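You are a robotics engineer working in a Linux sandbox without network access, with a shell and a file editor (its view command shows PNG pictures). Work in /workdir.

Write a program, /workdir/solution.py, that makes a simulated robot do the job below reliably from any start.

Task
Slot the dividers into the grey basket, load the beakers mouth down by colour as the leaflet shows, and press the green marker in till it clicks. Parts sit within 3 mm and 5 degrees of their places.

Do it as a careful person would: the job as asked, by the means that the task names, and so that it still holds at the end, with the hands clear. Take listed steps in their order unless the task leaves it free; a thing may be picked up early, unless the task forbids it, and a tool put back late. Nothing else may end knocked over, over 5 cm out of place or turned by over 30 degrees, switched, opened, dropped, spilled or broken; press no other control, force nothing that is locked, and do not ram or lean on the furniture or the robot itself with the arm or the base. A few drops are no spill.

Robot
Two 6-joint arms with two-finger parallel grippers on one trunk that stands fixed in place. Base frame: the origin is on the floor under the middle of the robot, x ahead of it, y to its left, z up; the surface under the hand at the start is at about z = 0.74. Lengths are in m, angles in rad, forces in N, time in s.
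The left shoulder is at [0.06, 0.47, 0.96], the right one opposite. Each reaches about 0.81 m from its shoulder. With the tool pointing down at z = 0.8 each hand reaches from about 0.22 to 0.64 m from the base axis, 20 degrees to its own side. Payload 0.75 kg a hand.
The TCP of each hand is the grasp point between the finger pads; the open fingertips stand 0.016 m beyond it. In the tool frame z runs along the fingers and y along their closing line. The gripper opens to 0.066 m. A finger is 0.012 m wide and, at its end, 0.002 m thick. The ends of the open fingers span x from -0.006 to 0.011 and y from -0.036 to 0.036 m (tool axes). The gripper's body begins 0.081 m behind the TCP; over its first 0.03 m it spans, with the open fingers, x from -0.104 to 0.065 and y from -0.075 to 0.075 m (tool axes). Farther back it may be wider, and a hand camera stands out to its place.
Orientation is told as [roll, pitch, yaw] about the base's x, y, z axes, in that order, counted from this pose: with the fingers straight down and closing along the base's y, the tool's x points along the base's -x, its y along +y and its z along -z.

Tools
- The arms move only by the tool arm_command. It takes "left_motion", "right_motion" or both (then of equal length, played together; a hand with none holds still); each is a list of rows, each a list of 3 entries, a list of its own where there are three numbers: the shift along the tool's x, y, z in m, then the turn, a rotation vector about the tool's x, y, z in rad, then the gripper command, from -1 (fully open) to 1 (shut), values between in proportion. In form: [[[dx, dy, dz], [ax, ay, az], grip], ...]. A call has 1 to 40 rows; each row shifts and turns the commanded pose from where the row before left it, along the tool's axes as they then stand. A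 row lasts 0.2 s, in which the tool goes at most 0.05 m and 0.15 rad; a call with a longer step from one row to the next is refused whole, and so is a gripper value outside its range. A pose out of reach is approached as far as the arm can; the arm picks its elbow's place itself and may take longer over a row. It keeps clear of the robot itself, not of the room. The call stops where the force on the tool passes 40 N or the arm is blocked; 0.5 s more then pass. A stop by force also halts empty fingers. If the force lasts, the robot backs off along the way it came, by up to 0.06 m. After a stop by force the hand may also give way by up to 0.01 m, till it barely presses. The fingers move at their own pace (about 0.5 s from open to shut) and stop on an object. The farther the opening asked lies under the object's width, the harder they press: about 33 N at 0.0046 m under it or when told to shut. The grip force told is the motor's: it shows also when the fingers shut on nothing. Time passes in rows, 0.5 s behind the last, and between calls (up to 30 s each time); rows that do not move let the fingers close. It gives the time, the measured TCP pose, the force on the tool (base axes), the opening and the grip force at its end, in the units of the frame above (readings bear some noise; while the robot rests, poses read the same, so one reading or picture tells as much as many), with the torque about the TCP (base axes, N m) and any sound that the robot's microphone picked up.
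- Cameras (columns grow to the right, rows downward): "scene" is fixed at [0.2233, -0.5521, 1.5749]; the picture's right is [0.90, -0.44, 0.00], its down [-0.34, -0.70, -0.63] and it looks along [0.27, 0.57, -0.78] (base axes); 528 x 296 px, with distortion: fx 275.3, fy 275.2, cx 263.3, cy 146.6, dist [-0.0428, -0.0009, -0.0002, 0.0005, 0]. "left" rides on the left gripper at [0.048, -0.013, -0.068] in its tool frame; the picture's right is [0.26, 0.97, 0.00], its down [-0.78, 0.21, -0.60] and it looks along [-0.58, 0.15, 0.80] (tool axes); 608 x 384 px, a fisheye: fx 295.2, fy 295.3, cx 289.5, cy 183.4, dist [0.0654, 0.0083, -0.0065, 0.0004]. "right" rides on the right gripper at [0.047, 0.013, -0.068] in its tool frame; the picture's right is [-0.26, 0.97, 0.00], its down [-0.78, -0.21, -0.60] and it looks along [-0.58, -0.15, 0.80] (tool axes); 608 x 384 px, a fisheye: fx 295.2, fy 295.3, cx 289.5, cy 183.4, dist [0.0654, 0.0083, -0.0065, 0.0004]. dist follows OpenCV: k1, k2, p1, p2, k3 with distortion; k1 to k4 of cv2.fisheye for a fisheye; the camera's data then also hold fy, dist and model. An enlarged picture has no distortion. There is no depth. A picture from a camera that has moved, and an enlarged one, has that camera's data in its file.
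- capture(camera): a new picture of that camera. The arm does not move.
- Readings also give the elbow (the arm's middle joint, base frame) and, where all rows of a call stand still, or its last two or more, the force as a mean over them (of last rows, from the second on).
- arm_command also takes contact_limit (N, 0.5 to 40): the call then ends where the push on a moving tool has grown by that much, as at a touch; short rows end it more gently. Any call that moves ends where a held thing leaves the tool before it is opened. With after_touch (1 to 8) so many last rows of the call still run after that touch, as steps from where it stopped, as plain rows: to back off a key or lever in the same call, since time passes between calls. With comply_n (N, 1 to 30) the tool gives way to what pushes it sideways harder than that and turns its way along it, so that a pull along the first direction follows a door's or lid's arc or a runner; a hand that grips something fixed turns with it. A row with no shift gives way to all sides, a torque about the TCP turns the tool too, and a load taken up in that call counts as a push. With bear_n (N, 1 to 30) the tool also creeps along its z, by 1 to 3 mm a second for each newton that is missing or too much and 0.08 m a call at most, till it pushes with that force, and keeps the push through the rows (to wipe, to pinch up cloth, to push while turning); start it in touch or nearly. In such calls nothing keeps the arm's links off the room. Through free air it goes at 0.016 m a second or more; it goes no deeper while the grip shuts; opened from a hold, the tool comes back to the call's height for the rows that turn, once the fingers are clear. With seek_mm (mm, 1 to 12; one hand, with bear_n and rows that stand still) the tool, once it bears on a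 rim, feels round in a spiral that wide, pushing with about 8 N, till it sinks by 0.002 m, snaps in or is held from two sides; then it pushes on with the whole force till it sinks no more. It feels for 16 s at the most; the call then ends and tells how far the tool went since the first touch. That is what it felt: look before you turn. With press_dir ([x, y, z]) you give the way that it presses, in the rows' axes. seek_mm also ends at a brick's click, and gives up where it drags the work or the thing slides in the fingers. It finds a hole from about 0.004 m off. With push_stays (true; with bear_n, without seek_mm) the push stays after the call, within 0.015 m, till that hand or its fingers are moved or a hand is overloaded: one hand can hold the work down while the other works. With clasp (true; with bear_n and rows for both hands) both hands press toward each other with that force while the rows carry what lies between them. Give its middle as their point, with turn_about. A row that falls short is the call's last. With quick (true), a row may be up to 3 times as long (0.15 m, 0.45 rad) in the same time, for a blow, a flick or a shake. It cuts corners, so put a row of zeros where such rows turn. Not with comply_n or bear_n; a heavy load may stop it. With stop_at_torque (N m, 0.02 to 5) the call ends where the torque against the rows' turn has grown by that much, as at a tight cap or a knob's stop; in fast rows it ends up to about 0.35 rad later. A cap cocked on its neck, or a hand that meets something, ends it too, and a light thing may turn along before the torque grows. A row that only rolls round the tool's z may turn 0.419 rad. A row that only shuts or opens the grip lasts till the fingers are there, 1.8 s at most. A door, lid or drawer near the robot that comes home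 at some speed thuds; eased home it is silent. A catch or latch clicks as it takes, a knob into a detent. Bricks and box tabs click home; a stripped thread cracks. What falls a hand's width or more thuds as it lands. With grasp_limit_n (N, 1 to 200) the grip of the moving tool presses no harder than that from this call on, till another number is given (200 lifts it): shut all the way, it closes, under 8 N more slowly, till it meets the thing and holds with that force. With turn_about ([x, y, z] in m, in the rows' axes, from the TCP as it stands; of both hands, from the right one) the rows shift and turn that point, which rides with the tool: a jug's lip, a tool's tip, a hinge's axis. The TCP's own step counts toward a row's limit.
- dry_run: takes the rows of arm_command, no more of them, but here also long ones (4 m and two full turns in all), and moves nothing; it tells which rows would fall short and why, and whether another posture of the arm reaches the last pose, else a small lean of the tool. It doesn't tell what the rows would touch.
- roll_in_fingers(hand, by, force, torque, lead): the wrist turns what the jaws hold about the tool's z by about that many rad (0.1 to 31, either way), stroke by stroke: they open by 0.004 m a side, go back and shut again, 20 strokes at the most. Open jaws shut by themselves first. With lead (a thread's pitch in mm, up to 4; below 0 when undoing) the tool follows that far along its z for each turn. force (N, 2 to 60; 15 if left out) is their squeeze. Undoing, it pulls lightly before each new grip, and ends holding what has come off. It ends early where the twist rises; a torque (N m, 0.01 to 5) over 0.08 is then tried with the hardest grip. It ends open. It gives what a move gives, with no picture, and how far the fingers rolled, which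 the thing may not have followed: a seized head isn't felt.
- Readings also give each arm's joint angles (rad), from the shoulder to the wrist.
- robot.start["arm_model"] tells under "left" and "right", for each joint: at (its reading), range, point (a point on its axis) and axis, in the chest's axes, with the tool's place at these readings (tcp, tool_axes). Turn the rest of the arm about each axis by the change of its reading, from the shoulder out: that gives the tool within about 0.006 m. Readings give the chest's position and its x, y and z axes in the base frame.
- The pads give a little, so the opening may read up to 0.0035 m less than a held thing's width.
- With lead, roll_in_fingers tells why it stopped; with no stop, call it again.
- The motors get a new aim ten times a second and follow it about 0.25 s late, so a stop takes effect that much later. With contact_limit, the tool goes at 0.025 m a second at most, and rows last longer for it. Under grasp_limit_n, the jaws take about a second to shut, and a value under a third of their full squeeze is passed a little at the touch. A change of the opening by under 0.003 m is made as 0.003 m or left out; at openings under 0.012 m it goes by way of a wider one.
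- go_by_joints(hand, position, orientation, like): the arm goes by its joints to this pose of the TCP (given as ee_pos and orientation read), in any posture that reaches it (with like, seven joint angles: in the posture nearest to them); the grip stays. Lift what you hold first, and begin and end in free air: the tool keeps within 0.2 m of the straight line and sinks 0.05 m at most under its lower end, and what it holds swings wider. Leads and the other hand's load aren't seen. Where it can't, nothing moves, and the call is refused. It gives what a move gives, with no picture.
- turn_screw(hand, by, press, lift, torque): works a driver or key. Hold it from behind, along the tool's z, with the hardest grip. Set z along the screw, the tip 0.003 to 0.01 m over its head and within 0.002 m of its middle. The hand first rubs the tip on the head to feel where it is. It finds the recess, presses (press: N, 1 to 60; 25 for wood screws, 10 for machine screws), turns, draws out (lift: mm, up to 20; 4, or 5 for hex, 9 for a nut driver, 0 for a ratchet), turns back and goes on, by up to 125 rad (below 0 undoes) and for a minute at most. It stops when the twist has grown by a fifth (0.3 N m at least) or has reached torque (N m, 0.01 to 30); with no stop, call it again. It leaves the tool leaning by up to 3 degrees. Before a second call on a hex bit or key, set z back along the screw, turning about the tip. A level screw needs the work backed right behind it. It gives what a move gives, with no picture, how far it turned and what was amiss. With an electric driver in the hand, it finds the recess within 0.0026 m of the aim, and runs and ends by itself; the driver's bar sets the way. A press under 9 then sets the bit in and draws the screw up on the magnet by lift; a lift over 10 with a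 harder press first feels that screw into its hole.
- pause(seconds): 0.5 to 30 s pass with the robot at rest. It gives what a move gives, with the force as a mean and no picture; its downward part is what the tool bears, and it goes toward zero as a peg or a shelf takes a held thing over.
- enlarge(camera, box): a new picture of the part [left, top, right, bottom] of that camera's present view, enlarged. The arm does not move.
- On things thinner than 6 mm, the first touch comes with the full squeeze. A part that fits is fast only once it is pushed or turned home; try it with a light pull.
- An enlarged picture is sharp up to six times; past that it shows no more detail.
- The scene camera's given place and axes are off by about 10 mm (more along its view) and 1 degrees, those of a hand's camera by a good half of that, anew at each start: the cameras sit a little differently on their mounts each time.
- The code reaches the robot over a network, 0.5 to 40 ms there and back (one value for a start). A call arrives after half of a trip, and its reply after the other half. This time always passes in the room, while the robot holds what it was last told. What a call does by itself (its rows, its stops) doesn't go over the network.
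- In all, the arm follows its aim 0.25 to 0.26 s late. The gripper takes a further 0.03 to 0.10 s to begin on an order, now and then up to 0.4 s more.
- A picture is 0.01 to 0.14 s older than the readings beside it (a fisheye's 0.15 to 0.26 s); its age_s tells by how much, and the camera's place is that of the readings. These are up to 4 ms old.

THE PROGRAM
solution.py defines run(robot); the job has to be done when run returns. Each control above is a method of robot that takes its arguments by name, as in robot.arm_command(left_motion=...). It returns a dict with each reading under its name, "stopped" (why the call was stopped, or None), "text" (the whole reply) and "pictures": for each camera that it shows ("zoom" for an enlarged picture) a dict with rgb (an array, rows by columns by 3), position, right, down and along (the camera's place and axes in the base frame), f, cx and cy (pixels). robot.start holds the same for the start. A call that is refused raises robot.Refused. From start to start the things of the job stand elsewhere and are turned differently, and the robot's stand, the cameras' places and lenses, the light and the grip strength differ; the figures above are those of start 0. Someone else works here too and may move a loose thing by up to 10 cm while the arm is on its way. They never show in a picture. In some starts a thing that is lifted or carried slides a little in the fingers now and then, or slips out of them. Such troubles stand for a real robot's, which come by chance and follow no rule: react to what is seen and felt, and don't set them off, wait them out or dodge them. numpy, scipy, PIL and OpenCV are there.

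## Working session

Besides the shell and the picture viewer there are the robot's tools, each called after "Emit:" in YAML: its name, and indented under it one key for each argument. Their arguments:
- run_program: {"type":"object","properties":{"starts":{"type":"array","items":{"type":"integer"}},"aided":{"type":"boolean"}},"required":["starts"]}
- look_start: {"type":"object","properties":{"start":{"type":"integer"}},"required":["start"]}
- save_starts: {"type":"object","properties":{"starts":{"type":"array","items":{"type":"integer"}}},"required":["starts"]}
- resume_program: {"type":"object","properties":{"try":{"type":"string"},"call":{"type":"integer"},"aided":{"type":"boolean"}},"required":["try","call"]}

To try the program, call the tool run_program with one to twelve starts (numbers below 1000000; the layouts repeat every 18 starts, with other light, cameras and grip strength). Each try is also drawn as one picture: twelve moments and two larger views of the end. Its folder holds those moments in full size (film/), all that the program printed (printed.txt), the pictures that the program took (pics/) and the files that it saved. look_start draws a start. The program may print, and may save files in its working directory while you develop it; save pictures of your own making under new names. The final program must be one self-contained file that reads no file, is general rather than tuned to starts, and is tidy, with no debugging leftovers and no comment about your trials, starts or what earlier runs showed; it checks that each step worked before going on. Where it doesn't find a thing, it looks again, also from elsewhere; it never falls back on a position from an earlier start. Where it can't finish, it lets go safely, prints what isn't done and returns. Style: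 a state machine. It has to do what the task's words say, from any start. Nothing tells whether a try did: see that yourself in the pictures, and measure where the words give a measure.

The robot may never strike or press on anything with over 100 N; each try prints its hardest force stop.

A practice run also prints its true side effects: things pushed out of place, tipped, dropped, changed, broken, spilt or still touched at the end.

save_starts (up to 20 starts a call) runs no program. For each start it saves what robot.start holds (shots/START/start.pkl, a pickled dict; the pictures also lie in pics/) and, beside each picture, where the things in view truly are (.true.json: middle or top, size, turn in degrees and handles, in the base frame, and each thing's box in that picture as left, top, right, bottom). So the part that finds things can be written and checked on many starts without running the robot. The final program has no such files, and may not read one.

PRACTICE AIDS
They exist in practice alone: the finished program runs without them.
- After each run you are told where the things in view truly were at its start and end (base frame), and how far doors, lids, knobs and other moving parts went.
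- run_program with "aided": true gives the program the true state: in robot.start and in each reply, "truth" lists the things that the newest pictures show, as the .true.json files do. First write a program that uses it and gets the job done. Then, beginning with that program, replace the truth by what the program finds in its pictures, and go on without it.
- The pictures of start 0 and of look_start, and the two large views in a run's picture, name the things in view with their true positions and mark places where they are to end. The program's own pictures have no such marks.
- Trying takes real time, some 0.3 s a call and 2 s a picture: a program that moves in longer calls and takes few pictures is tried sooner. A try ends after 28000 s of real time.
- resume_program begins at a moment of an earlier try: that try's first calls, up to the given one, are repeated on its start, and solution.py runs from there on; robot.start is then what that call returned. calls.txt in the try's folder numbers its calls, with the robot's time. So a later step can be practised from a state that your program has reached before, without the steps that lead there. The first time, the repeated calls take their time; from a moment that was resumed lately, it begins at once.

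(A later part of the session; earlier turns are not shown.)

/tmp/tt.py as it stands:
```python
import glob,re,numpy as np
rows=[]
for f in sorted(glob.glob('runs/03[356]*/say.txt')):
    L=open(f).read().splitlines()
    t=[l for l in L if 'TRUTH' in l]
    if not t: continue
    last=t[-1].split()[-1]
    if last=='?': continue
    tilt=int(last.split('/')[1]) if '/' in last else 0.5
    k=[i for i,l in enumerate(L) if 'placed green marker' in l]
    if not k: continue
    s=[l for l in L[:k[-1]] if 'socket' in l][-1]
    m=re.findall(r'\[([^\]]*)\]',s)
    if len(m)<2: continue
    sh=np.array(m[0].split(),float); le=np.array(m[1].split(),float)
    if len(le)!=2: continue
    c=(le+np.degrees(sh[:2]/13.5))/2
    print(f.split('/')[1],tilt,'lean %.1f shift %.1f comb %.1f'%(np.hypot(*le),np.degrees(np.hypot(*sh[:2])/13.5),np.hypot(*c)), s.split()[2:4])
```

Emit:
run_program:
  starts: [1012,1013,1014,1015,1016,1017,1018,1019,1020,1021,1022,1023]
  aided: true

```text
start 1012: the program ran to its end; ended at 1372 s after 1029 calls; force stops 0; side effects: none; picture: runs/037_start1012/film.png
truly, at the start (base frame, m): grey beaker basket middle [0.509, 0.138, 0.766], turned 172.0 degrees; long black divider middle [0.457, 0.449, 0.768], turned -80.0 degrees; short white divider middle [0.508, 0.458, 0.768], turned 100.0 degrees; long black divider middle [0.559, 0.467, 0.768], turned -80.0 degrees; short white divider middle [0.611, 0.477, 0.768], turned 100.0 degrees; blue beaker middle [0.378, -0.052, 0.784], turned 108.0 degrees; blue beaker middle [0.481, -0.139, 0.784], turned 90.0 degrees; blue beaker middle [0.693, -0.144, 0.784], turned 90.0 degrees; yellow beaker middle [0.311, -0.16, 0.784], turned 102.0 degrees; yellow beaker middle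 [0.508, -0.252, 0.784], turned 65.0 degrees; yellow beaker middle [0.575, -0.059, 0.784], turned 98.0 degrees; red beaker middle [0.393, -0.27, 0.784], turned 113.0 degrees; red beaker middle [0.478, -0.062, 0.784], turned 86.0 degrees; red beaker middle [0.59, -0.143, 0.784], turned 101.0 degrees; green marker middle [0.319, 0.339, 0.756], turned -105.0 degrees; marker block middle [0.319, 0.339, 0.747], turned -105.0 degrees
truly, at the end (base frame, m): grey beaker basket middle [0.512, 0.137, 0.766], turned 173.0 degrees; long black divider middle [0.515, 0.159, 0.768], turned -7.0 degrees; short white divider middle [0.473, 0.13, 0.768], turned 83.0 degrees; long black divider middle [0.506, 0.089, 0.768], turned -7.0 degrees; short white divider middle [0.548, 0.119, 0.768], turned 83.0 degrees; blue beaker middle [0.576, 0.045, 0.79], turned 123.0 degrees; blue beaker middle [0.428, 0.064, 0.79], turned 116.0 degrees; blue beaker middle [0.502, 0.054, 0.79], turned 119.0 degrees; yellow beaker middle [0.586, 0.115, 0.79], turned 138.0 degrees; yellow beaker middle [0.436, 0.134, 0.79], turned 92.0 degrees; yellow beaker middle [0.511, 0.124, 0.79], turned 146.0 degrees; red beaker middle [0.52, 0.193, 0.79], turned 138.0 degrees; red beaker middle [0.594, 0.183, 0.79], turned 112.0 degrees; red beaker middle [0.445, 0.203, 0.79], turned 139.0 degrees; green marker middle [0.526, 0.246, 0.794], turned -142.0 degrees; marker block middle [0.319, 0.339, 0.747], turned -105.0 degrees
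pick: the yellow beaker has left the left hand

start 1013: the program ran to its end; ended at 1432 s after 1061 calls; force stops 0; side effects: none; picture: runs/037_start1013/film.png
truly, at the start (base frame, m): grey beaker basket middle [0.499, 0.048, 0.766], turned -171.0 degrees; long black divider middle [0.494, 0.383, 0.768], turned -112.0 degrees; short white divider middle [0.542, 0.363, 0.768], turned 68.0 degrees; long black divider middle [0.59, 0.344, 0.768], turned -112.0 degrees; short white divider middle [0.638, 0.324, 0.768], turned 68.0 degrees; blue beaker middle [0.366, -0.167, 0.784], turned 83.0 degrees; blue beaker middle [0.471, -0.239, 0.784], turned 87.0 degrees; blue beaker middle [0.583, -0.379, 0.784], turned 70.0 degrees; yellow beaker middle [0.337, -0.253, 0.784], turned 76.0 degrees; yellow beaker middle [0.465, -0.377, 0.784], turned 84.0 degrees; yellow beaker middle [0.571, -0.167, 0.784], turned 90.0 degrees; red beaker middle [0.386, -0.352, 0.784], turned 82.0 degrees; red beaker middle [0.467, -0.156, 0.784], turned 116.0 degrees; red beaker middle [0.683, -0.25, 0.784], turned 105.0 degrees; green marker middle [0.307, 0.18, 0.756], turned -94.0 degrees; marker block middle [0.307, 0.18, 0.747], turned -94.0 degrees
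truly, at the end (base frame, m): grey beaker basket middle [0.482, 0.084, 0.766], turned -172.0 degrees; long black divider middle [0.479, 0.106, 0.768], turned -172.0 degrees; short white divider middle [0.448, 0.065, 0.768], turned -82.0 degrees; long black divider middle [0.489, 0.037, 0.768], turned -172.0 degrees; short white divider middle [0.521, 0.077, 0.768], turned -82.0 degrees; blue beaker middle [0.569, 0.012, 0.79], turned 115.0 degrees; blue beaker middle [0.419, -0.008, 0.79], turned 106.0 degrees; blue beaker middle [0.494, 0.003, 0.79], turned 101.0 degrees; yellow beaker middle [0.558, 0.083, 0.79], turned 128.0 degrees; yellow beaker middle [0.483, 0.072, 0.79], turned 148.0 degrees; yellow beaker middle [0.409, 0.061, 0.79], turned 121.0 degrees; red beaker middle [0.549, 0.152, 0.79], turned 146.0 degrees; red beaker middle [0.474, 0.141, 0.79], turned 169.0 degrees; red beaker middle [0.399, 0.13, 0.79], turned 158.0 degrees; green marker middle [0.467, 0.193, 0.794], turned -108.0 degrees; black filter handle middle [0.35, 0.7, 0.765], turned -90.0 degrees

start 1014: the program ran to its end; ended at 1464 s after 1063 calls; force stops 0; side effects: none; picture: runs/037_start1014/film.png
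truly, at the start (base frame, m): grey beaker basket middle [0.513, 0.161, 0.766], turned -156.0 degrees; long black divider middle [0.417, 0.459, 0.768], turned -83.0 degrees; short white divider middle [0.469, 0.465, 0.768], turned 97.0 degrees; long black divider middle [0.52, 0.472, 0.768], turned -83.0 degrees; short white divider middle [0.572, 0.478, 0.768], turned 97.0 degrees; blue beaker middle [0.308, -0.052, 0.784], turned 74.0 degrees; blue beaker middle [0.499, -0.154, 0.784], turned 83.0 degrees; blue beaker middle [0.563, -0.278, 0.784], turned 107.0 degrees; yellow beaker middle [0.369, -0.16, 0.784], turned 77.0 degrees; yellow beaker middle [0.466, -0.258, 0.784], turned 104.0 degrees; yellow beaker middle [0.563, -0.062, 0.784], turned 67.0 degrees; red beaker middle [0.382, -0.264, 0.784], turned 80.0 degrees; red beaker middle [0.474, -0.048, 0.784], turned 86.0 degrees; red beaker middle [0.605, -0.175, 0.784], turned 102.0 degrees; green marker middle [0.298, 0.299, 0.756], turned -85.0 degrees; marker block middle [0.298, 0.299, 0.747], turned -85.0 degrees
truly, at the end (base frame, m): grey beaker basket middle [0.515, 0.158, 0.766], turned -156.0 degrees; long black divider middle [0.507, 0.178, 0.768], turned 24.0 degrees; short white divider middle [0.486, 0.132, 0.768], turned 114.0 degrees; long black divider middle [0.535, 0.114, 0.768], turned 24.0 degrees; short white divider middle [0.556, 0.161, 0.768], turned 114.0 degrees; blue beaker middle [0.617, 0.113, 0.79], turned 112.0 degrees; blue beaker middle [0.48, 0.053, 0.79], turned 95.0 degrees; blue beaker middle [0.548, 0.083, 0.79], turned 153.0 degrees; yellow beaker middle [0.59, 0.176, 0.79], turned 123.0 degrees; yellow beaker middle [0.52, 0.146, 0.79], turned 160.0 degrees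; yellow beaker middle [0.453, 0.115, 0.79], turned 114.0 degrees; red beaker middle [0.492, 0.211, 0.79], turned 126.0 degrees; red beaker middle [0.561, 0.24, 0.79], turned 144.0 degrees; red beaker middle [0.424, 0.18, 0.79], turned 150.0 degrees; green marker middle [0.471, 0.259, 0.794], turned -95.0 degrees; divider stand middle [0.493, 0.468, 0.75], turned -83.0 degrees

start 1015: the program ran to its end; ended at 1386 s after 1015 calls; force stops 0; side effects: none; picture: runs/037_start1015/film.png
truly, at the start (base frame, m): grey beaker basket middle [0.524, 0.048, 0.766], turned -110.0 degrees; long black divider middle [0.426, 0.365, 0.768], turned -105.0 degrees; short white divider middle [0.476, 0.351, 0.768], turned 75.0 degrees; long black divider middle [0.527, 0.338, 0.768], turned -105.0 degrees; short white divider middle [0.577, 0.324, 0.768], turned 75.0 degrees; blue beaker middle [0.316, -0.143, 0.784], turned 112.0 degrees; blue beaker middle [0.466, -0.25, 0.784], turned 86.0 degrees; blue beaker middle [0.678, -0.263, 0.784], turned 76.0 degrees; yellow beaker middle [0.355, -0.234, 0.784], turned 86.0 degrees; yellow beaker middle [0.467, -0.371, 0.784], turned 74.0 degrees; yellow beaker middle [0.591, -0.164, 0.784], turned 77.0 degrees; red beaker middle [0.335, -0.359, 0.784], turned 100.0 degrees; red beaker middle [0.458, -0.161, 0.784], turned 104.0 degrees; red beaker middle [0.57, -0.297, 0.784], turned 79.0 degrees; green marker middle [0.321, 0.321, 0.756], turned -92.0 degrees; marker block middle [0.321, 0.321, 0.747], turned -92.0 degrees
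truly, at the end (base frame, m): grey beaker basket middle [0.484, 0.046, 0.766], turned -91.0 degrees; long black divider middle [0.462, 0.047, 0.768], turned -91.0 degrees; short white divider middle [0.497, 0.083, 0.768], turned 179.0 degrees; long black divider middle [0.532, 0.045, 0.768], turned -91.0 degrees; short white divider middle [0.496, 0.008, 0.768], turned 179.0 degrees; blue beaker middle [0.567, 0.045, 0.79], turned 111.0 degrees; blue beaker middle [0.567, 0.121, 0.79], turned 141.0 degrees; blue beaker middle [0.567, -0.03, 0.79], turned 98.0 degrees; yellow beaker middle [0.497, 0.12, 0.79], turned 153.0 degrees; yellow beaker middle [0.497, -0.029, 0.79], turned 107.0 degrees; yellow beaker middle [0.498, 0.046, 0.79], turned 110.0 degrees; red beaker middle [0.428, 0.121, 0.79], turned 166.0 degrees; red beaker middle [0.427, -0.028, 0.79], turned 115.0 degrees; red beaker middle [0.428, 0.047, 0.79], turned 112.0 degrees; green marker middle [0.374, 0.048, 0.795], turned -92.0 degrees; marker block middle [0.321, 0.321, 0.747], turned -92.0 degrees

start 1016: the program ran to its end; ended at 1235 s after 919 calls; force stops 0; side effects: none; picture: runs/037_start1016/film.png
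truly, at the start (base frame, m): grey beaker basket middle [0.435, 0.04, 0.766], turned -98.0 degrees; long black divider middle [0.405, 0.312, 0.768], turned -82.0 degrees; short white divider middle [0.456, 0.319, 0.768], turned 98.0 degrees; long black divider middle [0.508, 0.326, 0.768], turned -82.0 degrees; short white divider middle [0.559, 0.334, 0.768], turned 98.0 degrees; blue beaker middle [0.344, -0.203, 0.784], turned 89.0 degrees; blue beaker middle [0.448, -0.285, 0.784], turned 81.0 degrees; blue beaker middle [0.535, -0.391, 0.784], turned 81.0 degrees; yellow beaker middle [0.293, -0.3, 0.784], turned 65.0 degrees; yellow beaker middle [0.413, -0.387, 0.784], turned 100.0 degrees; yellow beaker middle [0.577, -0.153, 0.784], turned 93.0 degrees; red beaker middle [0.326, -0.427, 0.784], turned 112.0 degrees; red beaker middle [0.468, -0.207, 0.784], turned 90.0 degrees; red beaker middle [0.546, -0.264, 0.784], turned 88.0 degrees; green marker middle [0.293, 0.222, 0.756], turned -70.0 degrees; marker block middle [0.293, 0.222, 0.747], turned -70.0 degrees
truly, at the end (base frame, m): grey beaker basket middle [0.437, 0.04, 0.766], turned -97.0 degrees; long black divider middle [0.415, 0.043, 0.768], turned -97.0 degrees; short white divider middle [0.455, 0.075, 0.768], turned 172.0 degrees; long black divider middle [0.484, 0.034, 0.768], turned -98.0 degrees; short white divider middle [0.444, 0.001, 0.768], turned 173.0 degrees; blue beaker middle [0.528, 0.104, 0.79], turned 126.0 degrees; blue beaker middle [0.51, -0.045, 0.79], turned 97.0 degrees; blue beaker middle [0.519, 0.03, 0.79], turned 108.0 degrees; yellow beaker middle [0.459, 0.112, 0.79], turned 126.0 degrees; yellow beaker middle [0.44, -0.036, 0.79], turned 127.0 degrees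; yellow beaker middle [0.45, 0.038, 0.79], turned 108.0 degrees; red beaker middle [0.372, -0.028, 0.79], turned 139.0 degrees; red beaker middle [0.38, 0.046, 0.79], turned 105.0 degrees; red beaker middle [0.391, 0.122, 0.79], turned 126.0 degrees; green marker middle [0.328, 0.054, 0.794], turned -67.0 degrees; steel baffle middle [0.465, 0.581, 0.749], turned -90.0 degrees

start 1017: the program ran to its end; ended at 1298 s after 953 calls; force stops 0; side effects: none; picture: runs/037_start1017/film.png
truly, at the start (base frame, m): grey beaker basket middle [0.529, 0.044, 0.766], turned 161.0 degrees; long black divider middle [0.546, 0.354, 0.768], turned -82.0 degrees; short white divider middle [0.597, 0.361, 0.768], turned 98.0 degrees; long black divider middle [0.648, 0.369, 0.768], turned -82.0 degrees; short white divider middle [0.7, 0.376, 0.768], turned 98.0 degrees; blue beaker middle [0.362, -0.162, 0.784], turned 106.0 degrees; blue beaker middle [0.525, -0.247, 0.784], turned 119.0 degrees; blue beaker middle [0.693, -0.323, 0.784], turned 87.0 degrees; yellow beaker middle [0.403, -0.246, 0.784], turned 83.0 degrees; yellow beaker middle [0.551, -0.364, 0.784], turned 106.0 degrees; yellow beaker middle [0.627, -0.173, 0.784], turned 93.0 degrees; red beaker middle [0.429, -0.389, 0.784], turned 97.0 degrees; red beaker middle [0.531, -0.155, 0.784], turned 90.0 degrees; red beaker middle [0.749, -0.197, 0.784], turned 93.0 degrees; green marker middle [0.442, 0.291, 0.756], turned -111.0 degrees; marker block middle [0.442, 0.291, 0.747], turned -111.0 degrees
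truly, at the end (base frame, m): grey beaker basket middle [0.495, 0.074, 0.766], turned 178.0 degrees; long black divider middle [0.496, 0.096, 0.768], turned -2.0 degrees; short white divider middle [0.457, 0.063, 0.768], turned 88.0 degrees; long black divider middle [0.494, 0.026, 0.768], turned -2.0 degrees; short white divider middle [0.532, 0.061, 0.768], turned 88.0 degrees; blue beaker middle [0.417, -0.006, 0.79], turned 115.0 degrees; blue beaker middle [0.492, -0.008, 0.79], turned 140.0 degrees; blue beaker middle [0.567, -0.01, 0.79], turned 118.0 degrees; yellow beaker middle [0.57, 0.059, 0.79], turned 128.0 degrees; yellow beaker middle [0.419, 0.064, 0.79], turned 149.0 degrees; yellow beaker middle [0.494, 0.061, 0.79], turned 136.0 degrees; red beaker middle [0.497, 0.132, 0.79], turned 162.0 degrees; red beaker middle [0.421, 0.134, 0.79], turned 77.0 degrees; red beaker middle [0.573, 0.129, 0.79], turned 35.0 degrees; green marker middle [0.499, 0.184, 0.794], turned -158.0 degrees; marker block middle [0.442, 0.291, 0.747], turned -111.0 degrees

start 1018: the program ran to its end; ended at 1643 s after 1210 calls; force stops 0; side effects: none; picture: runs/037_start1018/film.png
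truly, at the start (base frame, m): grey beaker basket middle [0.537, 0.049, 0.766], turned -74.0 degrees; long black divider middle [0.443, 0.436, 0.768], turned -126.0 degrees; short white divider middle [0.485, 0.405, 0.768], turned 54.0 degrees; long black divider middle [0.527, 0.375, 0.768], turned -126.0 degrees; short white divider middle [0.569, 0.345, 0.768], turned 54.0 degrees; blue beaker middle [0.322, -0.097, 0.784], turned 84.0 degrees; blue beaker middle [0.474, -0.258, 0.784], turned 82.0 degrees; blue beaker middle [0.657, -0.353, 0.784], turned 116.0 degrees; yellow beaker middle [0.336, -0.255, 0.784], turned 66.0 degrees; yellow beaker middle [0.562, -0.342, 0.784], turned 72.0 degrees; yellow beaker middle [0.594, -0.172, 0.784], turned 90.0 degrees; red beaker middle [0.42, -0.357, 0.784], turned 114.0 degrees; red beaker middle [0.462, -0.16, 0.784], turned 92.0 degrees; red beaker middle [0.682, -0.232, 0.784], turned 63.0 degrees; green marker middle [0.313, 0.279, 0.756], turned -76.0 degrees; marker block middle [0.313, 0.279, 0.747], turned -76.0 degrees
truly, at the end (base frame, m): grey beaker basket middle [0.498, 0.052, 0.766], turned -91.0 degrees; long black divider middle [0.476, 0.053, 0.768], turned 89.0 degrees; short white divider middle [0.511, 0.089, 0.768], turned -1.0 degrees; long black divider middle [0.546, 0.052, 0.768], turned 89.0 degrees; short white divider middle [0.51, 0.015, 0.768], turned -1.0 degrees; blue beaker middle [0.581, 0.051, 0.79], turned 118.0 degrees; blue beaker middle [0.582, 0.125, 0.79], turned 136.0 degrees; blue beaker middle [0.58, -0.023, 0.79], turned 149.0 degrees; yellow beaker middle [0.512, 0.127, 0.79], turned 125.0 degrees; yellow beaker middle [0.511, -0.023, 0.79], turned 108.0 degrees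; yellow beaker middle [0.511, 0.053, 0.79], turned 124.0 degrees; red beaker middle [0.442, 0.128, 0.79], turned 169.0 degrees; red beaker middle [0.44, -0.023, 0.79], turned 99.0 degrees; red beaker middle [0.44, 0.054, 0.79], turned 108.0 degrees; green marker middle [0.388, 0.053, 0.795], turned -59.0 degrees; divider stand middle [0.505, 0.391, 0.75], turned -126.0 degrees
pick: the blue beaker has left the left hand
set: the yellow beaker has left the right hand

start 1019: the program ran to its end; ended at 1390 s after 1005 calls; force stops 0; side effects: none; picture: runs/037_start1019/film.png
truly, at the start (base frame, m): grey beaker basket middle [0.508, -0.013, 0.766], turned -100.0 degrees; long black divider middle [0.443, 0.275, 0.768], turned -75.0 degrees; short white divider middle [0.493, 0.288, 0.768], turned 105.0 degrees; long black divider middle [0.544, 0.301, 0.768], turned -75.0 degrees; short white divider middle [0.594, 0.314, 0.768], turned 105.0 degrees; blue beaker middle [0.32, -0.224, 0.784], turned 70.0 degrees; blue beaker middle [0.458, -0.33, 0.784], turned 92.0 degrees; blue beaker middle [0.68, -0.45, 0.784], turned 111.0 degrees; yellow beaker middle [0.316, -0.342, 0.784], turned 120.0 degrees; yellow beaker middle [0.469, -0.433, 0.784], turned 97.0 degrees; yellow beaker middle [0.611, -0.244, 0.784], turned 64.0 degrees; red beaker middle [0.33, -0.431, 0.784], turned 87.0 degrees; red beaker middle [0.485, -0.218, 0.784], turned 89.0 degrees; red beaker middle [0.621, -0.347, 0.784], turned 87.0 degrees; green marker middle [0.323, 0.199, 0.756], turned -61.0 degrees; marker block middle [0.323, 0.199, 0.747], turned -61.0 degrees
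truly, at the end (base frame, m): grey beaker basket middle [0.473, 0.008, 0.766], turned -123.0 degrees; long black divider middle [0.455, 0.019, 0.768], turned -123.0 degrees; short white divider middle [0.504, 0.033, 0.768], turned 147.0 degrees; long black divider middle [0.514, -0.019, 0.768], turned -123.0 degrees; short white divider middle [0.464, -0.031, 0.768], turned 147.0 degrees; blue beaker middle [0.584, 0.026, 0.79], turned 105.0 degrees; blue beaker middle [0.503, -0.101, 0.79], turned 105.0 degrees; blue beaker middle [0.543, -0.037, 0.79], turned 157.0 degrees; yellow beaker middle [0.444, -0.063, 0.79], turned 111.0 degrees; yellow beaker middle [0.526, 0.063, 0.79], turned 154.0 degrees; yellow beaker middle [0.484, 0.001, 0.79], turned 76.0 degrees; red beaker middle [0.466, 0.102, 0.79], turned 155.0 degrees; red beaker middle [0.385, -0.025, 0.79], turned 67.0 degrees; red beaker middle [0.426, 0.038, 0.79], turned 111.0 degrees; green marker middle [0.381, 0.067, 0.795], turned -69.0 degrees; black filter handle middle [0.35, 0.6, 0.765], turned -90.0 degrees
pick: the right hand has missed the yellow beaker

start 1020: the program ran to its end; ended at 1326 s after 937 calls; force stops 0; side effects: none; picture: runs/037_start1020/film.png
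truly, at the start (base frame, m): grey beaker basket middle [0.409, 0.058, 0.766], turned -90.0 degrees; long black divider middle [0.446, 0.386, 0.768], turned -122.0 degrees; short white divider middle [0.49, 0.358, 0.768], turned 58.0 degrees; long black divider middle [0.534, 0.331, 0.768], turned -122.0 degrees; short white divider middle [0.578, 0.303, 0.768], turned 58.0 degrees; blue beaker middle [0.318, -0.137, 0.784], turned 78.0 degrees; blue beaker middle [0.435, -0.24, 0.784], turned 105.0 degrees; blue beaker middle [0.53, -0.364, 0.784], turned 87.0 degrees; yellow beaker middle [0.283, -0.243, 0.784], turned 91.0 degrees; yellow beaker middle [0.445, -0.336, 0.784], turned 90.0 degrees; yellow beaker middle [0.517, -0.152, 0.784], turned 92.0 degrees; red beaker middle [0.333, -0.354, 0.784], turned 102.0 degrees; red beaker middle [0.433, -0.124, 0.784], turned 82.0 degrees; red beaker middle [0.545, -0.234, 0.784], turned 93.0 degrees; green marker middle [0.331, 0.291, 0.756], turned -104.0 degrees; marker block middle [0.331, 0.291, 0.747], turned -104.0 degrees
truly, at the end (base frame, m): grey beaker basket middle [0.409, 0.058, 0.766], turned -90.0 degrees; long black divider middle [0.457, 0.058, 0.768], turned 90.0 degrees; short white divider middle [0.421, 0.095, 0.768], turned 0.0 degrees; long black divider middle [0.387, 0.058, 0.768], turned 90.0 degrees; short white divider middle [0.421, 0.021, 0.768], turned 0.0 degrees; blue beaker middle [0.491, 0.058, 0.79], turned 78.0 degrees; blue beaker middle [0.492, -0.017, 0.79], turned 117.0 degrees; blue beaker middle [0.492, 0.134, 0.79], turned 154.0 degrees; yellow beaker middle [0.422, 0.134, 0.79], turned 113.0 degrees; yellow beaker middle [0.421, -0.017, 0.79], turned 112.0 degrees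; yellow beaker middle [0.422, 0.059, 0.79], turned 114.0 degrees; red beaker middle [0.351, -0.017, 0.79], turned 98.0 degrees; red beaker middle [0.352, 0.059, 0.79], turned 94.0 degrees; red beaker middle [0.352, 0.134, 0.79], turned 139.0 degrees; green marker middle [0.299, 0.058, 0.794], turned -94.0 degrees; marker block middle [0.33, 0.291, 0.747], turned -104.0 degrees
set: the red beaker has left the right hand

start 1021: the program ran to its end; ended at 1498 s after 1110 calls; force stops 0; side effects: none; picture: runs/037_start1021/film.png
truly, at the start (base frame, m): grey beaker basket middle [0.517, 0.223, 0.766], turned -91.0 degrees; long black divider middle [0.398, 0.499, 0.768], turned -89.0 degrees; short white divider middle [0.45, 0.5, 0.768], turned 91.0 degrees; long black divider middle [0.502, 0.501, 0.768], turned -89.0 degrees; short white divider middle [0.554, 0.502, 0.768], turned 91.0 degrees; blue beaker middle [0.4, 0.041, 0.784], turned 104.0 degrees; blue beaker middle [0.474, -0.108, 0.784], turned 79.0 degrees; blue beaker middle [0.595, -0.229, 0.784], turned 101.0 degrees; yellow beaker middle [0.362, -0.101, 0.784], turned 72.0 degrees; yellow beaker middle [0.467, -0.192, 0.784], turned 81.0 degrees; yellow beaker middle [0.574, 0.003, 0.784], turned 111.0 degrees; red beaker middle [0.352, -0.218, 0.784], turned 98.0 degrees; red beaker middle [0.482, -0.023, 0.784], turned 84.0 degrees; red beaker middle [0.617, -0.094, 0.784], turned 85.0 degrees; green marker middle [0.295, 0.349, 0.756], turned -101.0 degrees; marker block middle [0.295, 0.349, 0.747], turned -101.0 degrees
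truly, at the end (base frame, m): grey beaker basket middle [0.522, 0.221, 0.766], turned -91.0 degrees; long black divider middle [0.5, 0.222, 0.768], turned 89.0 degrees; short white divider middle [0.534, 0.183, 0.768], turned -1.0 degrees; long black divider middle [0.57, 0.22, 0.768], turned 89.0 degrees; short white divider middle [0.535, 0.259, 0.768], turned -1.0 degrees; blue beaker middle [0.603, 0.144, 0.79], turned 115.0 degrees; blue beaker middle [0.605, 0.218, 0.79], turned 113.0 degrees; blue beaker middle [0.604, 0.294, 0.79], turned 179.0 degrees; yellow beaker middle [0.535, 0.22, 0.79], turned 93.0 degrees; yellow beaker middle [0.536, 0.295, 0.79], turned 146.0 degrees; yellow beaker middle [0.533, 0.145, 0.79], turned 110.0 degrees; red beaker middle [0.467, 0.298, 0.79], turned 130.0 degrees; red beaker middle [0.464, 0.147, 0.79], turned 84.0 degrees; red beaker middle [0.465, 0.222, 0.79], turned 130.0 degrees; green marker middle [0.412, 0.224, 0.795], turned -102.0 degrees; divider stand middle [0.477, 0.5, 0.75], turned -89.0 degrees
pick: the left hand cannot get round the yellow beaker

start 1022: the program ran to its end; ended at 1325 s after 962 calls; force stops 0; side effects: none; picture: runs/037_start1022/film.png
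truly, at the start (base frame, m): grey beaker basket middle [0.504, -0.025, 0.766], turned -76.0 degrees; long black divider middle [0.424, 0.298, 0.768], turned -108.0 degrees; short white divider middle [0.474, 0.282, 0.768], turned 72.0 degrees; long black divider middle [0.523, 0.267, 0.768], turned -108.0 degrees; short white divider middle [0.573, 0.251, 0.768], turned 72.0 degrees; blue beaker middle [0.315, -0.222, 0.784], turned 85.0 degrees; blue beaker middle [0.491, -0.332, 0.784], turned 91.0 degrees; blue beaker middle [0.636, -0.464, 0.784], turned 98.0 degrees; yellow beaker middle [0.378, -0.308, 0.784], turned 84.0 degrees; yellow beaker middle [0.493, -0.427, 0.784], turned 57.0 degrees; yellow beaker middle [0.576, -0.263, 0.784], turned 77.0 degrees; red beaker middle [0.361, -0.466, 0.784], turned 120.0 degrees; red beaker middle [0.491, -0.242, 0.784], turned 104.0 degrees; red beaker middle [0.656, -0.298, 0.784], turned 91.0 degrees; green marker middle [0.296, 0.084, 0.756], turned -97.0 degrees; marker block middle [0.296, 0.084, 0.747], turned -97.0 degrees
truly, at the end (base frame, m): grey beaker basket middle [0.493, -0.006, 0.766], turned -94.0 degrees; long black divider middle [0.471, -0.005, 0.768], turned -94.0 degrees; short white divider middle [0.508, 0.031, 0.768], turned 176.0 degrees; long black divider middle [0.541, -0.009, 0.768], turned -94.0 degrees; short white divider middle [0.503, -0.044, 0.768], turned 176.0 degrees; blue beaker middle [0.581, 0.062, 0.79], turned 115.0 degrees; blue beaker middle [0.571, -0.086, 0.79], turned 110.0 degrees; blue beaker middle [0.576, -0.012, 0.79], turned 139.0 degrees; yellow beaker middle [0.501, -0.082, 0.79], turned 102.0 degrees; yellow beaker middle [0.51, 0.068, 0.79], turned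 121.0 degrees; yellow beaker middle [0.506, -0.007, 0.79], turned 106.0 degrees; red beaker middle [0.431, -0.078, 0.79], turned 160.0 degrees; red beaker middle [0.436, -0.002, 0.79], turned 132.0 degrees; red beaker middle [0.441, 0.072, 0.79], turned 142.0 degrees; green marker middle [0.383, 0.001, 0.795], turned -79.0 degrees; black filter handle middle [0.35, 0.6, 0.765], turned -90.0 degrees

start 1023: the program ran to its end; ended at 1606 s after 1205 calls; force stops 0; side effects: none; picture: runs/037_start1023/film.png
truly, at the start (base frame, m): grey beaker basket middle [0.532, 0.062, 0.766], turned 22.0 degrees; long black divider middle [0.521, 0.358, 0.768], turned -89.0 degrees; short white divider middle [0.573, 0.359, 0.768], turned 91.0 degrees; long black divider middle [0.625, 0.359, 0.768], turned -89.0 degrees; short white divider middle [0.677, 0.36, 0.768], turned 91.0 degrees; blue beaker middle [0.407, -0.158, 0.784], turned 61.0 degrees; blue beaker middle [0.501, -0.249, 0.784], turned 93.0 degrees; blue beaker middle [0.653, -0.324, 0.784], turned 86.0 degrees; yellow beaker middle [0.41, -0.261, 0.784], turned 85.0 degrees; yellow beaker middle [0.549, -0.355, 0.784], turned 83.0 degrees; yellow beaker middle [0.647, -0.173, 0.784], turned 92.0 degrees; red beaker middle [0.449, -0.381, 0.784], turned 65.0 degrees; red beaker middle [0.505, -0.153, 0.784], turned 82.0 degrees; red beaker middle [0.631, -0.247, 0.784], turned 90.0 degrees; green marker middle [0.373, 0.268, 0.756], turned -109.0 degrees; marker block middle [0.373, 0.268, 0.747], turned -109.0 degrees
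truly, at the end (base frame, m): grey beaker basket middle [0.513, 0.087, 0.766], turned 0.0 degrees; long black divider middle [0.513, 0.135, 0.768], turned 0.0 degrees; short white divider middle [0.476, 0.1, 0.768], turned 90.0 degrees; long black divider middle [0.513, 0.064, 0.768], turned 0.0 degrees; short white divider middle [0.551, 0.1, 0.768], turned 90.0 degrees; blue beaker middle [0.589, 0.17, 0.79], turned 94.0 degrees; blue beaker middle [0.514, 0.17, 0.79], turned 150.0 degrees; blue beaker middle [0.439, 0.171, 0.79], turned 143.0 degrees; yellow beaker middle [0.588, 0.1, 0.79], turned 119.0 degrees; yellow beaker middle [0.438, 0.099, 0.79], turned 128.0 degrees; yellow beaker middle [0.513, 0.1, 0.79], turned 159.0 degrees; red beaker middle [0.439, 0.031, 0.79], turned 109.0 degrees; red beaker middle [0.514, 0.029, 0.79], turned 104.0 degrees; red beaker middle [0.589, 0.03, 0.79], turned 113.0 degrees; green marker middle [0.512, -0.023, 0.795], turned -18.0 degrees; marker block middle [0.372, 0.268, 0.747], turned -109.0 degrees
```

```bash
cd /workdir; grep TRUTH runs/037*/say.txt | cut -c1-200; grep -E "TROUBLE" -B1 runs/037*/say.txt | cut -c1-200; python3 - <<'E'
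import re
s=open('/tmp/tt.py').read().replace("03[356]","037"); exec(s)
E
```

```text
runs/037_start1012/say.txt:1372.2 TRUTH 0.4 0.4 1.3 0.6 0.6 0.6 0.6 1.1 0.6 0.8 1.6 1.2 0.6 0.8
runs/037_start1013/say.txt:1432.5 TRUTH 0.6 0.2 1.6 0.7 1.2 1.3 0.7 1.4 1.2 0.6 1.3 0.6 0.8 0.6
runs/037_start1014/say.txt:1463.5 TRUTH 0.5 1.0 1.1 1.5 0.4 1.1 1.4 1.4 0.3 1.4 0.9 0.9 0.8 1.0
runs/037_start1015/say.txt:1385.9 TRUTH 0.2 0.6 0.4 0.7 2.0 0.4 1.4 1.5 1.0 1.3 1.0 1.0 1.3 0.5
runs/037_start1016/say.txt:1234.8 TRUTH 0.7 0.4 1.3 0.8 0.6 0.4 0.5 0.9 0.4 0.8 1.6 1.0 0.9 0.8
runs/037_start1017/say.txt:1297.7 TRUTH 0.7 0.2 0.7 1.3 1.6 1.0 0.4 0.8 0.5 0.7 1.2 1.0 1.1 0.5
runs/037_start1018/say.txt:1642.7 TRUTH 0.8 0.6 0.8 0.7 0.6 0.4 1.5 0.4 1.2 1.3 0.3 1.4 1.1 1.0
runs/037_start1019/say.txt:1390.0 TRUTH 1.1 1.1 0.7 0.7 0.6 0.4 1.5 1.5 0.1 1.4 0.1 1.3 1.3 1.1/2
runs/037_start1020/say.txt:1326.4 TRUTH 0.0 0.0 1.1 1.1 1.0 1.0 0.0 1.0 1.0 1.0 1.0 1.0 1.0 0.5
runs/037_start1021/say.txt:1497.6 TRUTH 0.2 0.6 0.4 1.0 2.4 1.6 0.9 0.8 0.8 1.0 1.2 0.0 0.3 1.2
runs/037_start1022/say.txt:1325.1 TRUTH 0.4 0.5 0.5 0.8 1.0 0.3 0.7 1.2 0.1 0.4 0.9 0.1 1.2 0.9/3
runs/037_start1023/say.txt:1606.3 TRUTH 0.0 1.0 0.5 0.5 1.4 1.0 1.0 1.0 0.0 0.0 1.4 1.4 1.0 1.1
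runs/037_start1012/say.txt- 727.7   [left_ stopped in row 5 (left hand): the held thing left the tool; the commanded pose is now the measured one]
runs/037_start1012/say.txt: 727.7 TROUBLE the yellow beaker has left the left hand
--
runs/037_start1018/say.txt- 710.0   [left_ stopped in row 5 (left hand): the held thing left the tool; the commanded pose is now the measured one]
runs/037_start1018/say.txt: 710.0 TROUBLE the blue beaker has left the left hand
--
runs/037_start1018/say.txt-1006.5   [right heard: thud | stopped in row 2 (right hand): the held thing left the tool; the commanded pose is now the measured one]
runs/037_start1018/say.txt:1006.5 TROUBLE the yellow beaker has left the right hand
--
runs/037_start1019/say.txt- 898.2   gap 0.0 [ 1.62 -0.03  3.09 -1.47 -7.52  0.  ]
runs/037_start1019/say.txt: 898.2 TROUBLE the right hand has missed the yellow beaker
--
runs/037_start1020/say.txt- 964.0   [right stopped in row 4 (right hand): the held thing left the tool; the commanded pose is now the measured one]
runs/037_start1020/say.txt: 964.0 TROUBLE the red beaker has left the right hand
--
runs/037_start1021/say.txt- 952.5   settle 7 [ 1.45 -2.71  5.06]
runs/037_start1021/say.txt: 952.5 TROUBLE the left hand cannot get round the yellow beaker
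037_start1012 0.5 lean 0.2 shift 0.4 comb 0.1 ['0.78', '172']
037_start1013 0.5 lean 1.3 shift 0.6 comb 0.5 ['0.76', '116']
037_start1014 0.5 lean 0.5 shift 0.2 comb 0.4 ['0.68', '103']
037_start1015 0.5 lean 1.2 shift 0.9 comb 0.9 ['0.68', '133']
037_start1016 0.5 lean 0.7 shift 0.5 comb 0.3 ['0.71', '148']
037_start1017 0.5 lean 0.3 shift 0.4 comb 0.2 ['0.84', '172']
037_start1018 0.5 lean 1.3 shift 0.3 comb 0.7 ['0.65', '130']
037_start1019 2 lean 1.8 shift 1.1 comb 1.5 ['0.73', '160']
037_start1020 0.5 lean 0.9 shift 0.6 comb 0.6 ['0.73', '152']
037_start1021 0.5 lean 0.4 shift 1.2 comb 0.7 ['0.60', '126']
037_start1022 3 lean 2.0 shift 2.4 comb 2.2 ['0.96', '76']
037_start1023 0.5 lean 1.3 shift 1.5 comb 1.4 ['0.71', '151']
```

```bash
cd /workdir && grep -B14 -A22 "cannot get round" runs/037_start1021/say.txt | cut -c1-170; grep -B8 -A3 "has missed" runs/037_start1019/say.txt | cut -c1-170
```

```text
 915.3   held left 0.98 124 [-0.12 -0.05 -0.14  1.26 -2.44  1.84]
 918.3   settle 0 [ 0.31 -0.76 -0.67]
 921.4   settle 2 [ 0.36 -0.    0.25]
 921.4   down [ 0.36 -0.    0.25 -0.69 -2.75 -2.8 ]
 922.3 CHECK
 934.4   basket left 0.74 446 [ 0.17  0.62 -0.48  1.17  2.12  1.08]
 934.4   sight yellow beaker 0.82 138 [1. 1.] [-0.7 -0.6  0.   0.   0.  -0. ] True
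 934.4 placed yellow beaker [0.92 0.  ] True
 934.4 CHOOSE
 934.4 move left yellow beaker from [572.35   6.06 740.  ] to [530.4  147.96 746.  ] final tilt 0.55
 934.4 PICK
 943.3   sight yellow beaker 0.96 131 [1. 1.] [-0.11 -0.01  0.    0.    0.   -0.04] True
 944.6   settle 0 [-1.07  1.56 -4.83]
 952.5   settle 7 [ 1.45 -2.71  5.06]
 952.5 TROUBLE the left hand cannot get round the yellow beaker
 952.5 RECOVER
 960.5   basket left 0.79 443 [-0.21  0.48 -0.06  1.17  0.09 -3.17]
 960.5 CHOOSE
 960.5 move left yellow beaker from [572.24   6.04 740.  ] to [530.64 148.17 746.  ] final tilt 0.55
 960.5 PICK
 967.9   sight red beaker 0.00 0 [0.88 1.  ] [ 0. -0.  0.  0.  0. -0.] False
 967.9   sight red beaker 0.00 0 [0. 0.] [ 0. -0.  0.  0.  0. -0.] False
 969.2   sight yellow beaker 0.96 122 [1. 1.] [-0.2   0.21  0.    0.    0.   -0.01] True
 971.7   settle 1 [-0.29  0.58 -4.82]
 975.0   settle 2 [-0.23 -0.24 -1.77]
 976.3   gap 45.900000000000006 [ 0.16  0.41 -0.07 13.65  6.66  3.44]
 977.9 SET
 988.4   basket left 0.83 41 [ 0.01 -1.54  1.16  0.25 -0.35  1.99]
 988.4   held left 1.00 96 [ 0.57  0.03 -1.01 12.97 -1.71  1.99]
 988.4   sight blue beaker 0.00 0 [1. 1.] [-0. -0.  0.  0.  0. -0.] False
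 996.0   settle 4 [0.29 0.01 1.14]
 997.1   basket left 0.81 23 [-0.55 -0.21 -0.28  0.   -0.23 -0.8 ]
 998.2   basket right 0.74 306 [-0.57  0.4   0.26  3.63  3.27  3.84]
 998.2   held left 1.00 96 [ 0.03 -0.04  0.    1.22  2.33 -0.  ]
1002.1   settle 1 [-0.2  -0.99  0.4 ]
1007.0   settle 4 [-0.28  0.28 -0.28]
1007.0   down [-0.28  0.28 -0.28  1.89 -3.69  0.5 ]
 879.6 placed yellow beaker [1.77 0.  ] True
 879.6 CHOOSE
 879.6 move right yellow beaker from [ 613.14 -236.18  740.  ] to [484.11   8.26 746.  ] final tilt 0.35
 879.6 PICK
 893.0   sight yellow beaker 0.99 158 [1. 1.] [-1.35  1.11  0.    0.    0.    0.01] True
 894.5   settle 0 [ 0.56 -0.95  0.91]
 895.9   settle 0 [ 0.43 -0.6  -0.81]
 898.2   gap 0.0 [ 1.62 -0.03  3.09 -1.47 -7.52  0.  ]
 898.2 TROUBLE the right hand has missed the yellow beaker
 898.2 RECOVER
 912.1   basket left 0.82 454 [ 0.28 -0.01 -0.3   1.21  0.75 -0.52]
 912.1   sight yellow beaker 1.00 156 [1. 1.] [ 0.95 -1.72  0.    0.    0.   -0.01] True
```

```bash
cd /workdir && grep -A14 "has missed" runs/037_start1019/say.txt | cut -c1-150; grep -B8 -A14 "has missed" runs/036_start1004/say.txt | cut -c1-150; grep -B8 -A10 "has missed" runs/036_start1011/say.txt | cut -c1-150; cat dev/t_h.py dev/wrap.py
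```

```text
 898.2 TROUBLE the right hand has missed the yellow beaker
 898.2 RECOVER
 912.1   basket left 0.82 454 [ 0.28 -0.01 -0.3   1.21  0.75 -0.52]
 912.1   sight yellow beaker 1.00 156 [1. 1.] [ 0.95 -1.72  0.    0.    0.   -0.01] True
 912.1 found yellow beaker [ 671.81 -254.29  740.  ]
 912.1 CHOOSE
 912.1 move right yellow beaker from [ 671.81 -254.29  740.  ] to [483.95   8.03 746.  ] final tilt 0.35
 912.1 PICK
 926.3   sight yellow beaker 0.97 156 [1. 1.] [-1.21  1.19  0.    0.    0.    0.01] True
 929.8   settle 2 [ 1.18 -0.67  2.59]
 931.1   settle 0 [-0.24 -0.25  0.2 ]
 932.4   gap 46.5 [ 1.21  0.26  3.33  2.39 -5.18  1.32]
 934.2 SET
 946.0   basket right 0.85 98 [-0.84  0.81 -1.08 -0.81  0.24  5.19]
 946.0   held right 0.99 85 [-0.11 -0.71  0.54  3.09  4.52  5.16]
 658.4 placed blue beaker [1.81 0.  ] True
 658.4 CHOOSE
 658.4 move right blue beaker from [ 631.67 -472.48  740.  ] to [538.4   18.64 746.  ] final tilt 0.50
 658.4 PICK
 671.0   sight blue beaker 0.92 119 [1. 1.] [-0.87  0.4   0.    0.    0.   -0.05] True
 672.6   settle 0 [ 0.46 -1.3  -1.16]
 678.8   settle 5 [-0.16 -0.04  0.17]
 681.2   gap 0.0 [  0.49  -0.48   0.26 -11.37  -2.52  -1.4 ]
 681.2 TROUBLE the right hand has missed the blue beaker
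 681.2 RECOVER
 694.5   basket left 0.79 577 [ 0.17 -0.19  0.47 -3.18  1.18 -0.17]
 694.5 CHOOSE
 694.5 SCAN
 712.3   misfit [np.float64(0.0), np.float64(0.020833333333333332), np.float64(0.020833333333333332)]
 712.3   fallen [(np.float64(0.99), np.float64(0.0)), (np.float64(0.17), np.float64(3.07))]
 712.3 stray blue 0.99 lean 0.00 [ 719.75 -502.83  784.57]
 712.3   sight blue beaker 1.00 160 [1. 1.] [ 0.74  0.    0.    0.    0.   -0.  ] True
 712.3 found blue beaker [ 720.68 -502.87  740.  ]
 712.3 CHOOSE
 712.3 move right blue beaker from [ 720.68 -502.87  740.  ] to [538.2   18.47 746.  ] final tilt 0.50
 712.3 PICK
 721.4   sight blue beaker 0.95 121 [1. 1.] [-0.45  0.33  0.    0.    0.   -0.05] True
 723.0   settle 0 [ 0.84 -0.92  1.22]
 166.4 read stand 0.92 ['black', 'white', 'black', 'white']
 166.4 CHOOSE
 166.4 move right basket from [471.64  12.84 740.  ] to [441.94  42.54 740.  ]  tilt 0.00
 166.4 PICK
 180.8   basket right 0.85 524 [-0.23 -0.54 -0.5  -0.48 -0.36 -0.91]
 182.7   settle 0 [-0.07  1.12 -1.69]
 186.1   settle 2 [-0.71  0.34  0.93]
 187.1   gap 0.0 [-0.69  0.32  0.72  1.75  1.09  0.41]
 187.1 TROUBLE the right hand has missed the basket
 187.1 RECOVER
 202.7   basket left 0.22 428 [ 3.7   0.28  0.65  2.8  -1.23 -9.27]
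 203.9   basket left 0.35 422 [19.42  9.63  0.49  0.02 -3.46 -8.26] closer
 210.7 hunt basket 0.54 903 ['0.40 628', '0.46 677', '0.21 221', '0.14 206', '0.20 208', '0.30 175', '0.39 625', '0.47 647', '0.27 265', '0.26 376']
 214.1 hunt basket 0.88 932 ['0.44 540', '0.52 693', '0.88 932', '0.88 931', '0.46 292', '0.61 612', '0.17 181', '0.21 199', '0.18 207', '0.19 189']
 214.1   basket left 0.88 929 [-0.    0.01  0.03 -0.07 -3.15 -0.66]
 214.1   sight blue beaker 0.00 0 [0. 0.] [ 0. -0.  0.  0.  0. -0.] False
 214.1 CHOOSE
 214.1 move left black divider from [555.59 328.03 746.  ] to [433.06  64.89 746.  ] final tilt 0.00
 214.1 PICK
# t_h.py run name : history of true poses (basket frame) of things of a name within the basket
from lib import *
log=load(sys.argv[1]); name=sys.argv[2]; last={}; B=None
for e in log:
    if e[0]!='view' or not e[5]: continue
    for t in e[5]:
        if 'basket' in t['name']: B=true_basket(t); bb=(tuple(t['centre']),t['yaw'])
    if B is None: continue
    if last.get('b')!=bb: print('%.1f basket'%e[4]['clock'],bb); last['b']=bb
    for t in e[5]:
        if name in t['name']:
            p=apply(inverse(B),t['centre'])*1e3
            if abs(p[0])<130 and abs(p[1])<150 and p[2]<60:
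                k=(t['name'],round(p[0]/75),round(p[1]/70))
                if k not in last or np.abs(last[k]-p).max()>0.9:
                    print('%.1f'%e[4]['clock'],t['name'],np.round(p,1),t['tilt']); last[k]=p


# ---- development only: log of everything ----
import pickle, traceback, time as _time, sys as _sys
LOG = []
def note(*a):
    LOG.append(('note',) + a)
_look = Arm.look
def _logged_look(self, box=None):
    v = _look(self, box)
    LOG.append(('view', self.side, _sys._getframe(1).f_code.co_name + '/' + _sys._getframe(2).f_code.co_name, SPY.picture, dict(pose=v.pose.copy(), mount=self.mount.copy(), gap=self.gap, q=self.q.copy(), tool=self.tool, clock=self.reply['clock'], parts=[(p.name, p.T.copy()) for p in SCENE[0].parts], others=[(a.side, a.tool, a.gap) for a in SCENE[0].arms]), SPY.truth))
    return v
Arm.look = _logged_look
SCENE = []
_init = Scene.__init__
def _scene_init(self, robot):
    _init(self, robot); SCENE[:] = [self]
Scene.__init__ = _scene_init
class Spy:
    def __init__(s, robot):
        s.robot, s.start, s.Refused = robot, robot.start, robot.Refused
        s.truth = robot.start.get('truth'); s.picture = None; s.clock = 0; s.known = {}
    def __getattr__(s, name):
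        f = getattr(s.robot, name)
        def call(**kw):
            if s.clock > 3300: raise RuntimeError('too long')
            r = f(**kw)
            if r.get('pictures'):
                s.picture = dict(list(r['pictures'].values())[0]); s.truth = r.get('truth')
                s.picture['rgb'] = cv2.imencode('.png', s.picture['rgb'])[1]
            else:
                s.clock = r.get('clock', s.clock)
                LOG.append(('call', name, {k: (v if 'motion' not in k else len(v)) for k, v in kw.items()}, {k: v for k, v in r.items() if k not in ('pictures', 'truth')}))
                extra = [l for l in r['text'].split('\n') if l.split(':')[0].split('_')[0].split(' ')[0] not in ('clock', 'left', 'right', 'chest', 'stops') or 'short' in l]
                if extra or r.get('stopped'): say('  [%s %s]' % (list(kw)[0][:5], ' | '.join(extra)[:200]))
            return r
        return call
_lines = []
def say(*a):
    np.set_printoptions(precision=2, suppress=True, linewidth=200)
    _lines.append('%6.1f ' % SPY.clock + ' '.join(str(x) for x in a)); note('say', _lines[-1])
    if a[0] in ('placed', 'RECOVER') and SPY.start.get('truth'): _truth()
def _truth():
    t = SPY.robot.capture(camera='scene').get('truth') or []
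    note('truth', t); return t
def _verdict():
    t = _truth(); old = [x for e in LOG[::-1] if e[0] == 'view' and e[5] for x in e[5]][:400]
    b = [x for x in t + old if 'basket' in x['name']][0]
    B = flat_pose(*b['centre'][:2], np.radians(b['yaw'])) @ shift(0, 0.013, 0); out = []
    for seat in SEATS:
        c, k = seat.name.split(); up = {'divider': 0.022, 'beaker': 0.044, 'marker': 0.0025}[k]
        want = apply(B @ seat.T, up * UP); x = next((x for x in t + old if c in x['name'] and k in x['name'] and np.linalg.norm(x['centre'] - want) < 0.02), None)
        tilt = x and min(x['tilt'], 180 - x['tilt'])
        out.append('?' if x is None else '%.1f%s%s' % (1e3 * np.linalg.norm(x['centre'] - want), '/%d' % tilt if tilt > 1 else '', '' if any(x is y for y in t) else 'o'))
    say('TRUTH', ' '.join(out))
_run = run
def run(robot):
    global SPY
    SPY = Spy(robot); t0 = _time.time()
    try:
        _run(SPY)
    except Exception:
        say(traceback.format_exc()); print(traceback.format_exc()[-600:])
    finally:
        if robot.start.get('truth'):
            try: _verdict()
            except Exception: say(traceback.format_exc())
        say('wall %.0f' % (_time.time() - t0))
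        LOG.append(('start', {k: v for k, v in robot.start.items() if k != 'pictures'}))
        pickle.dump(LOG, open('log.pkl', 'wb')); open('say.txt', 'w').write('\n'.join(_lines) + '\n')
```

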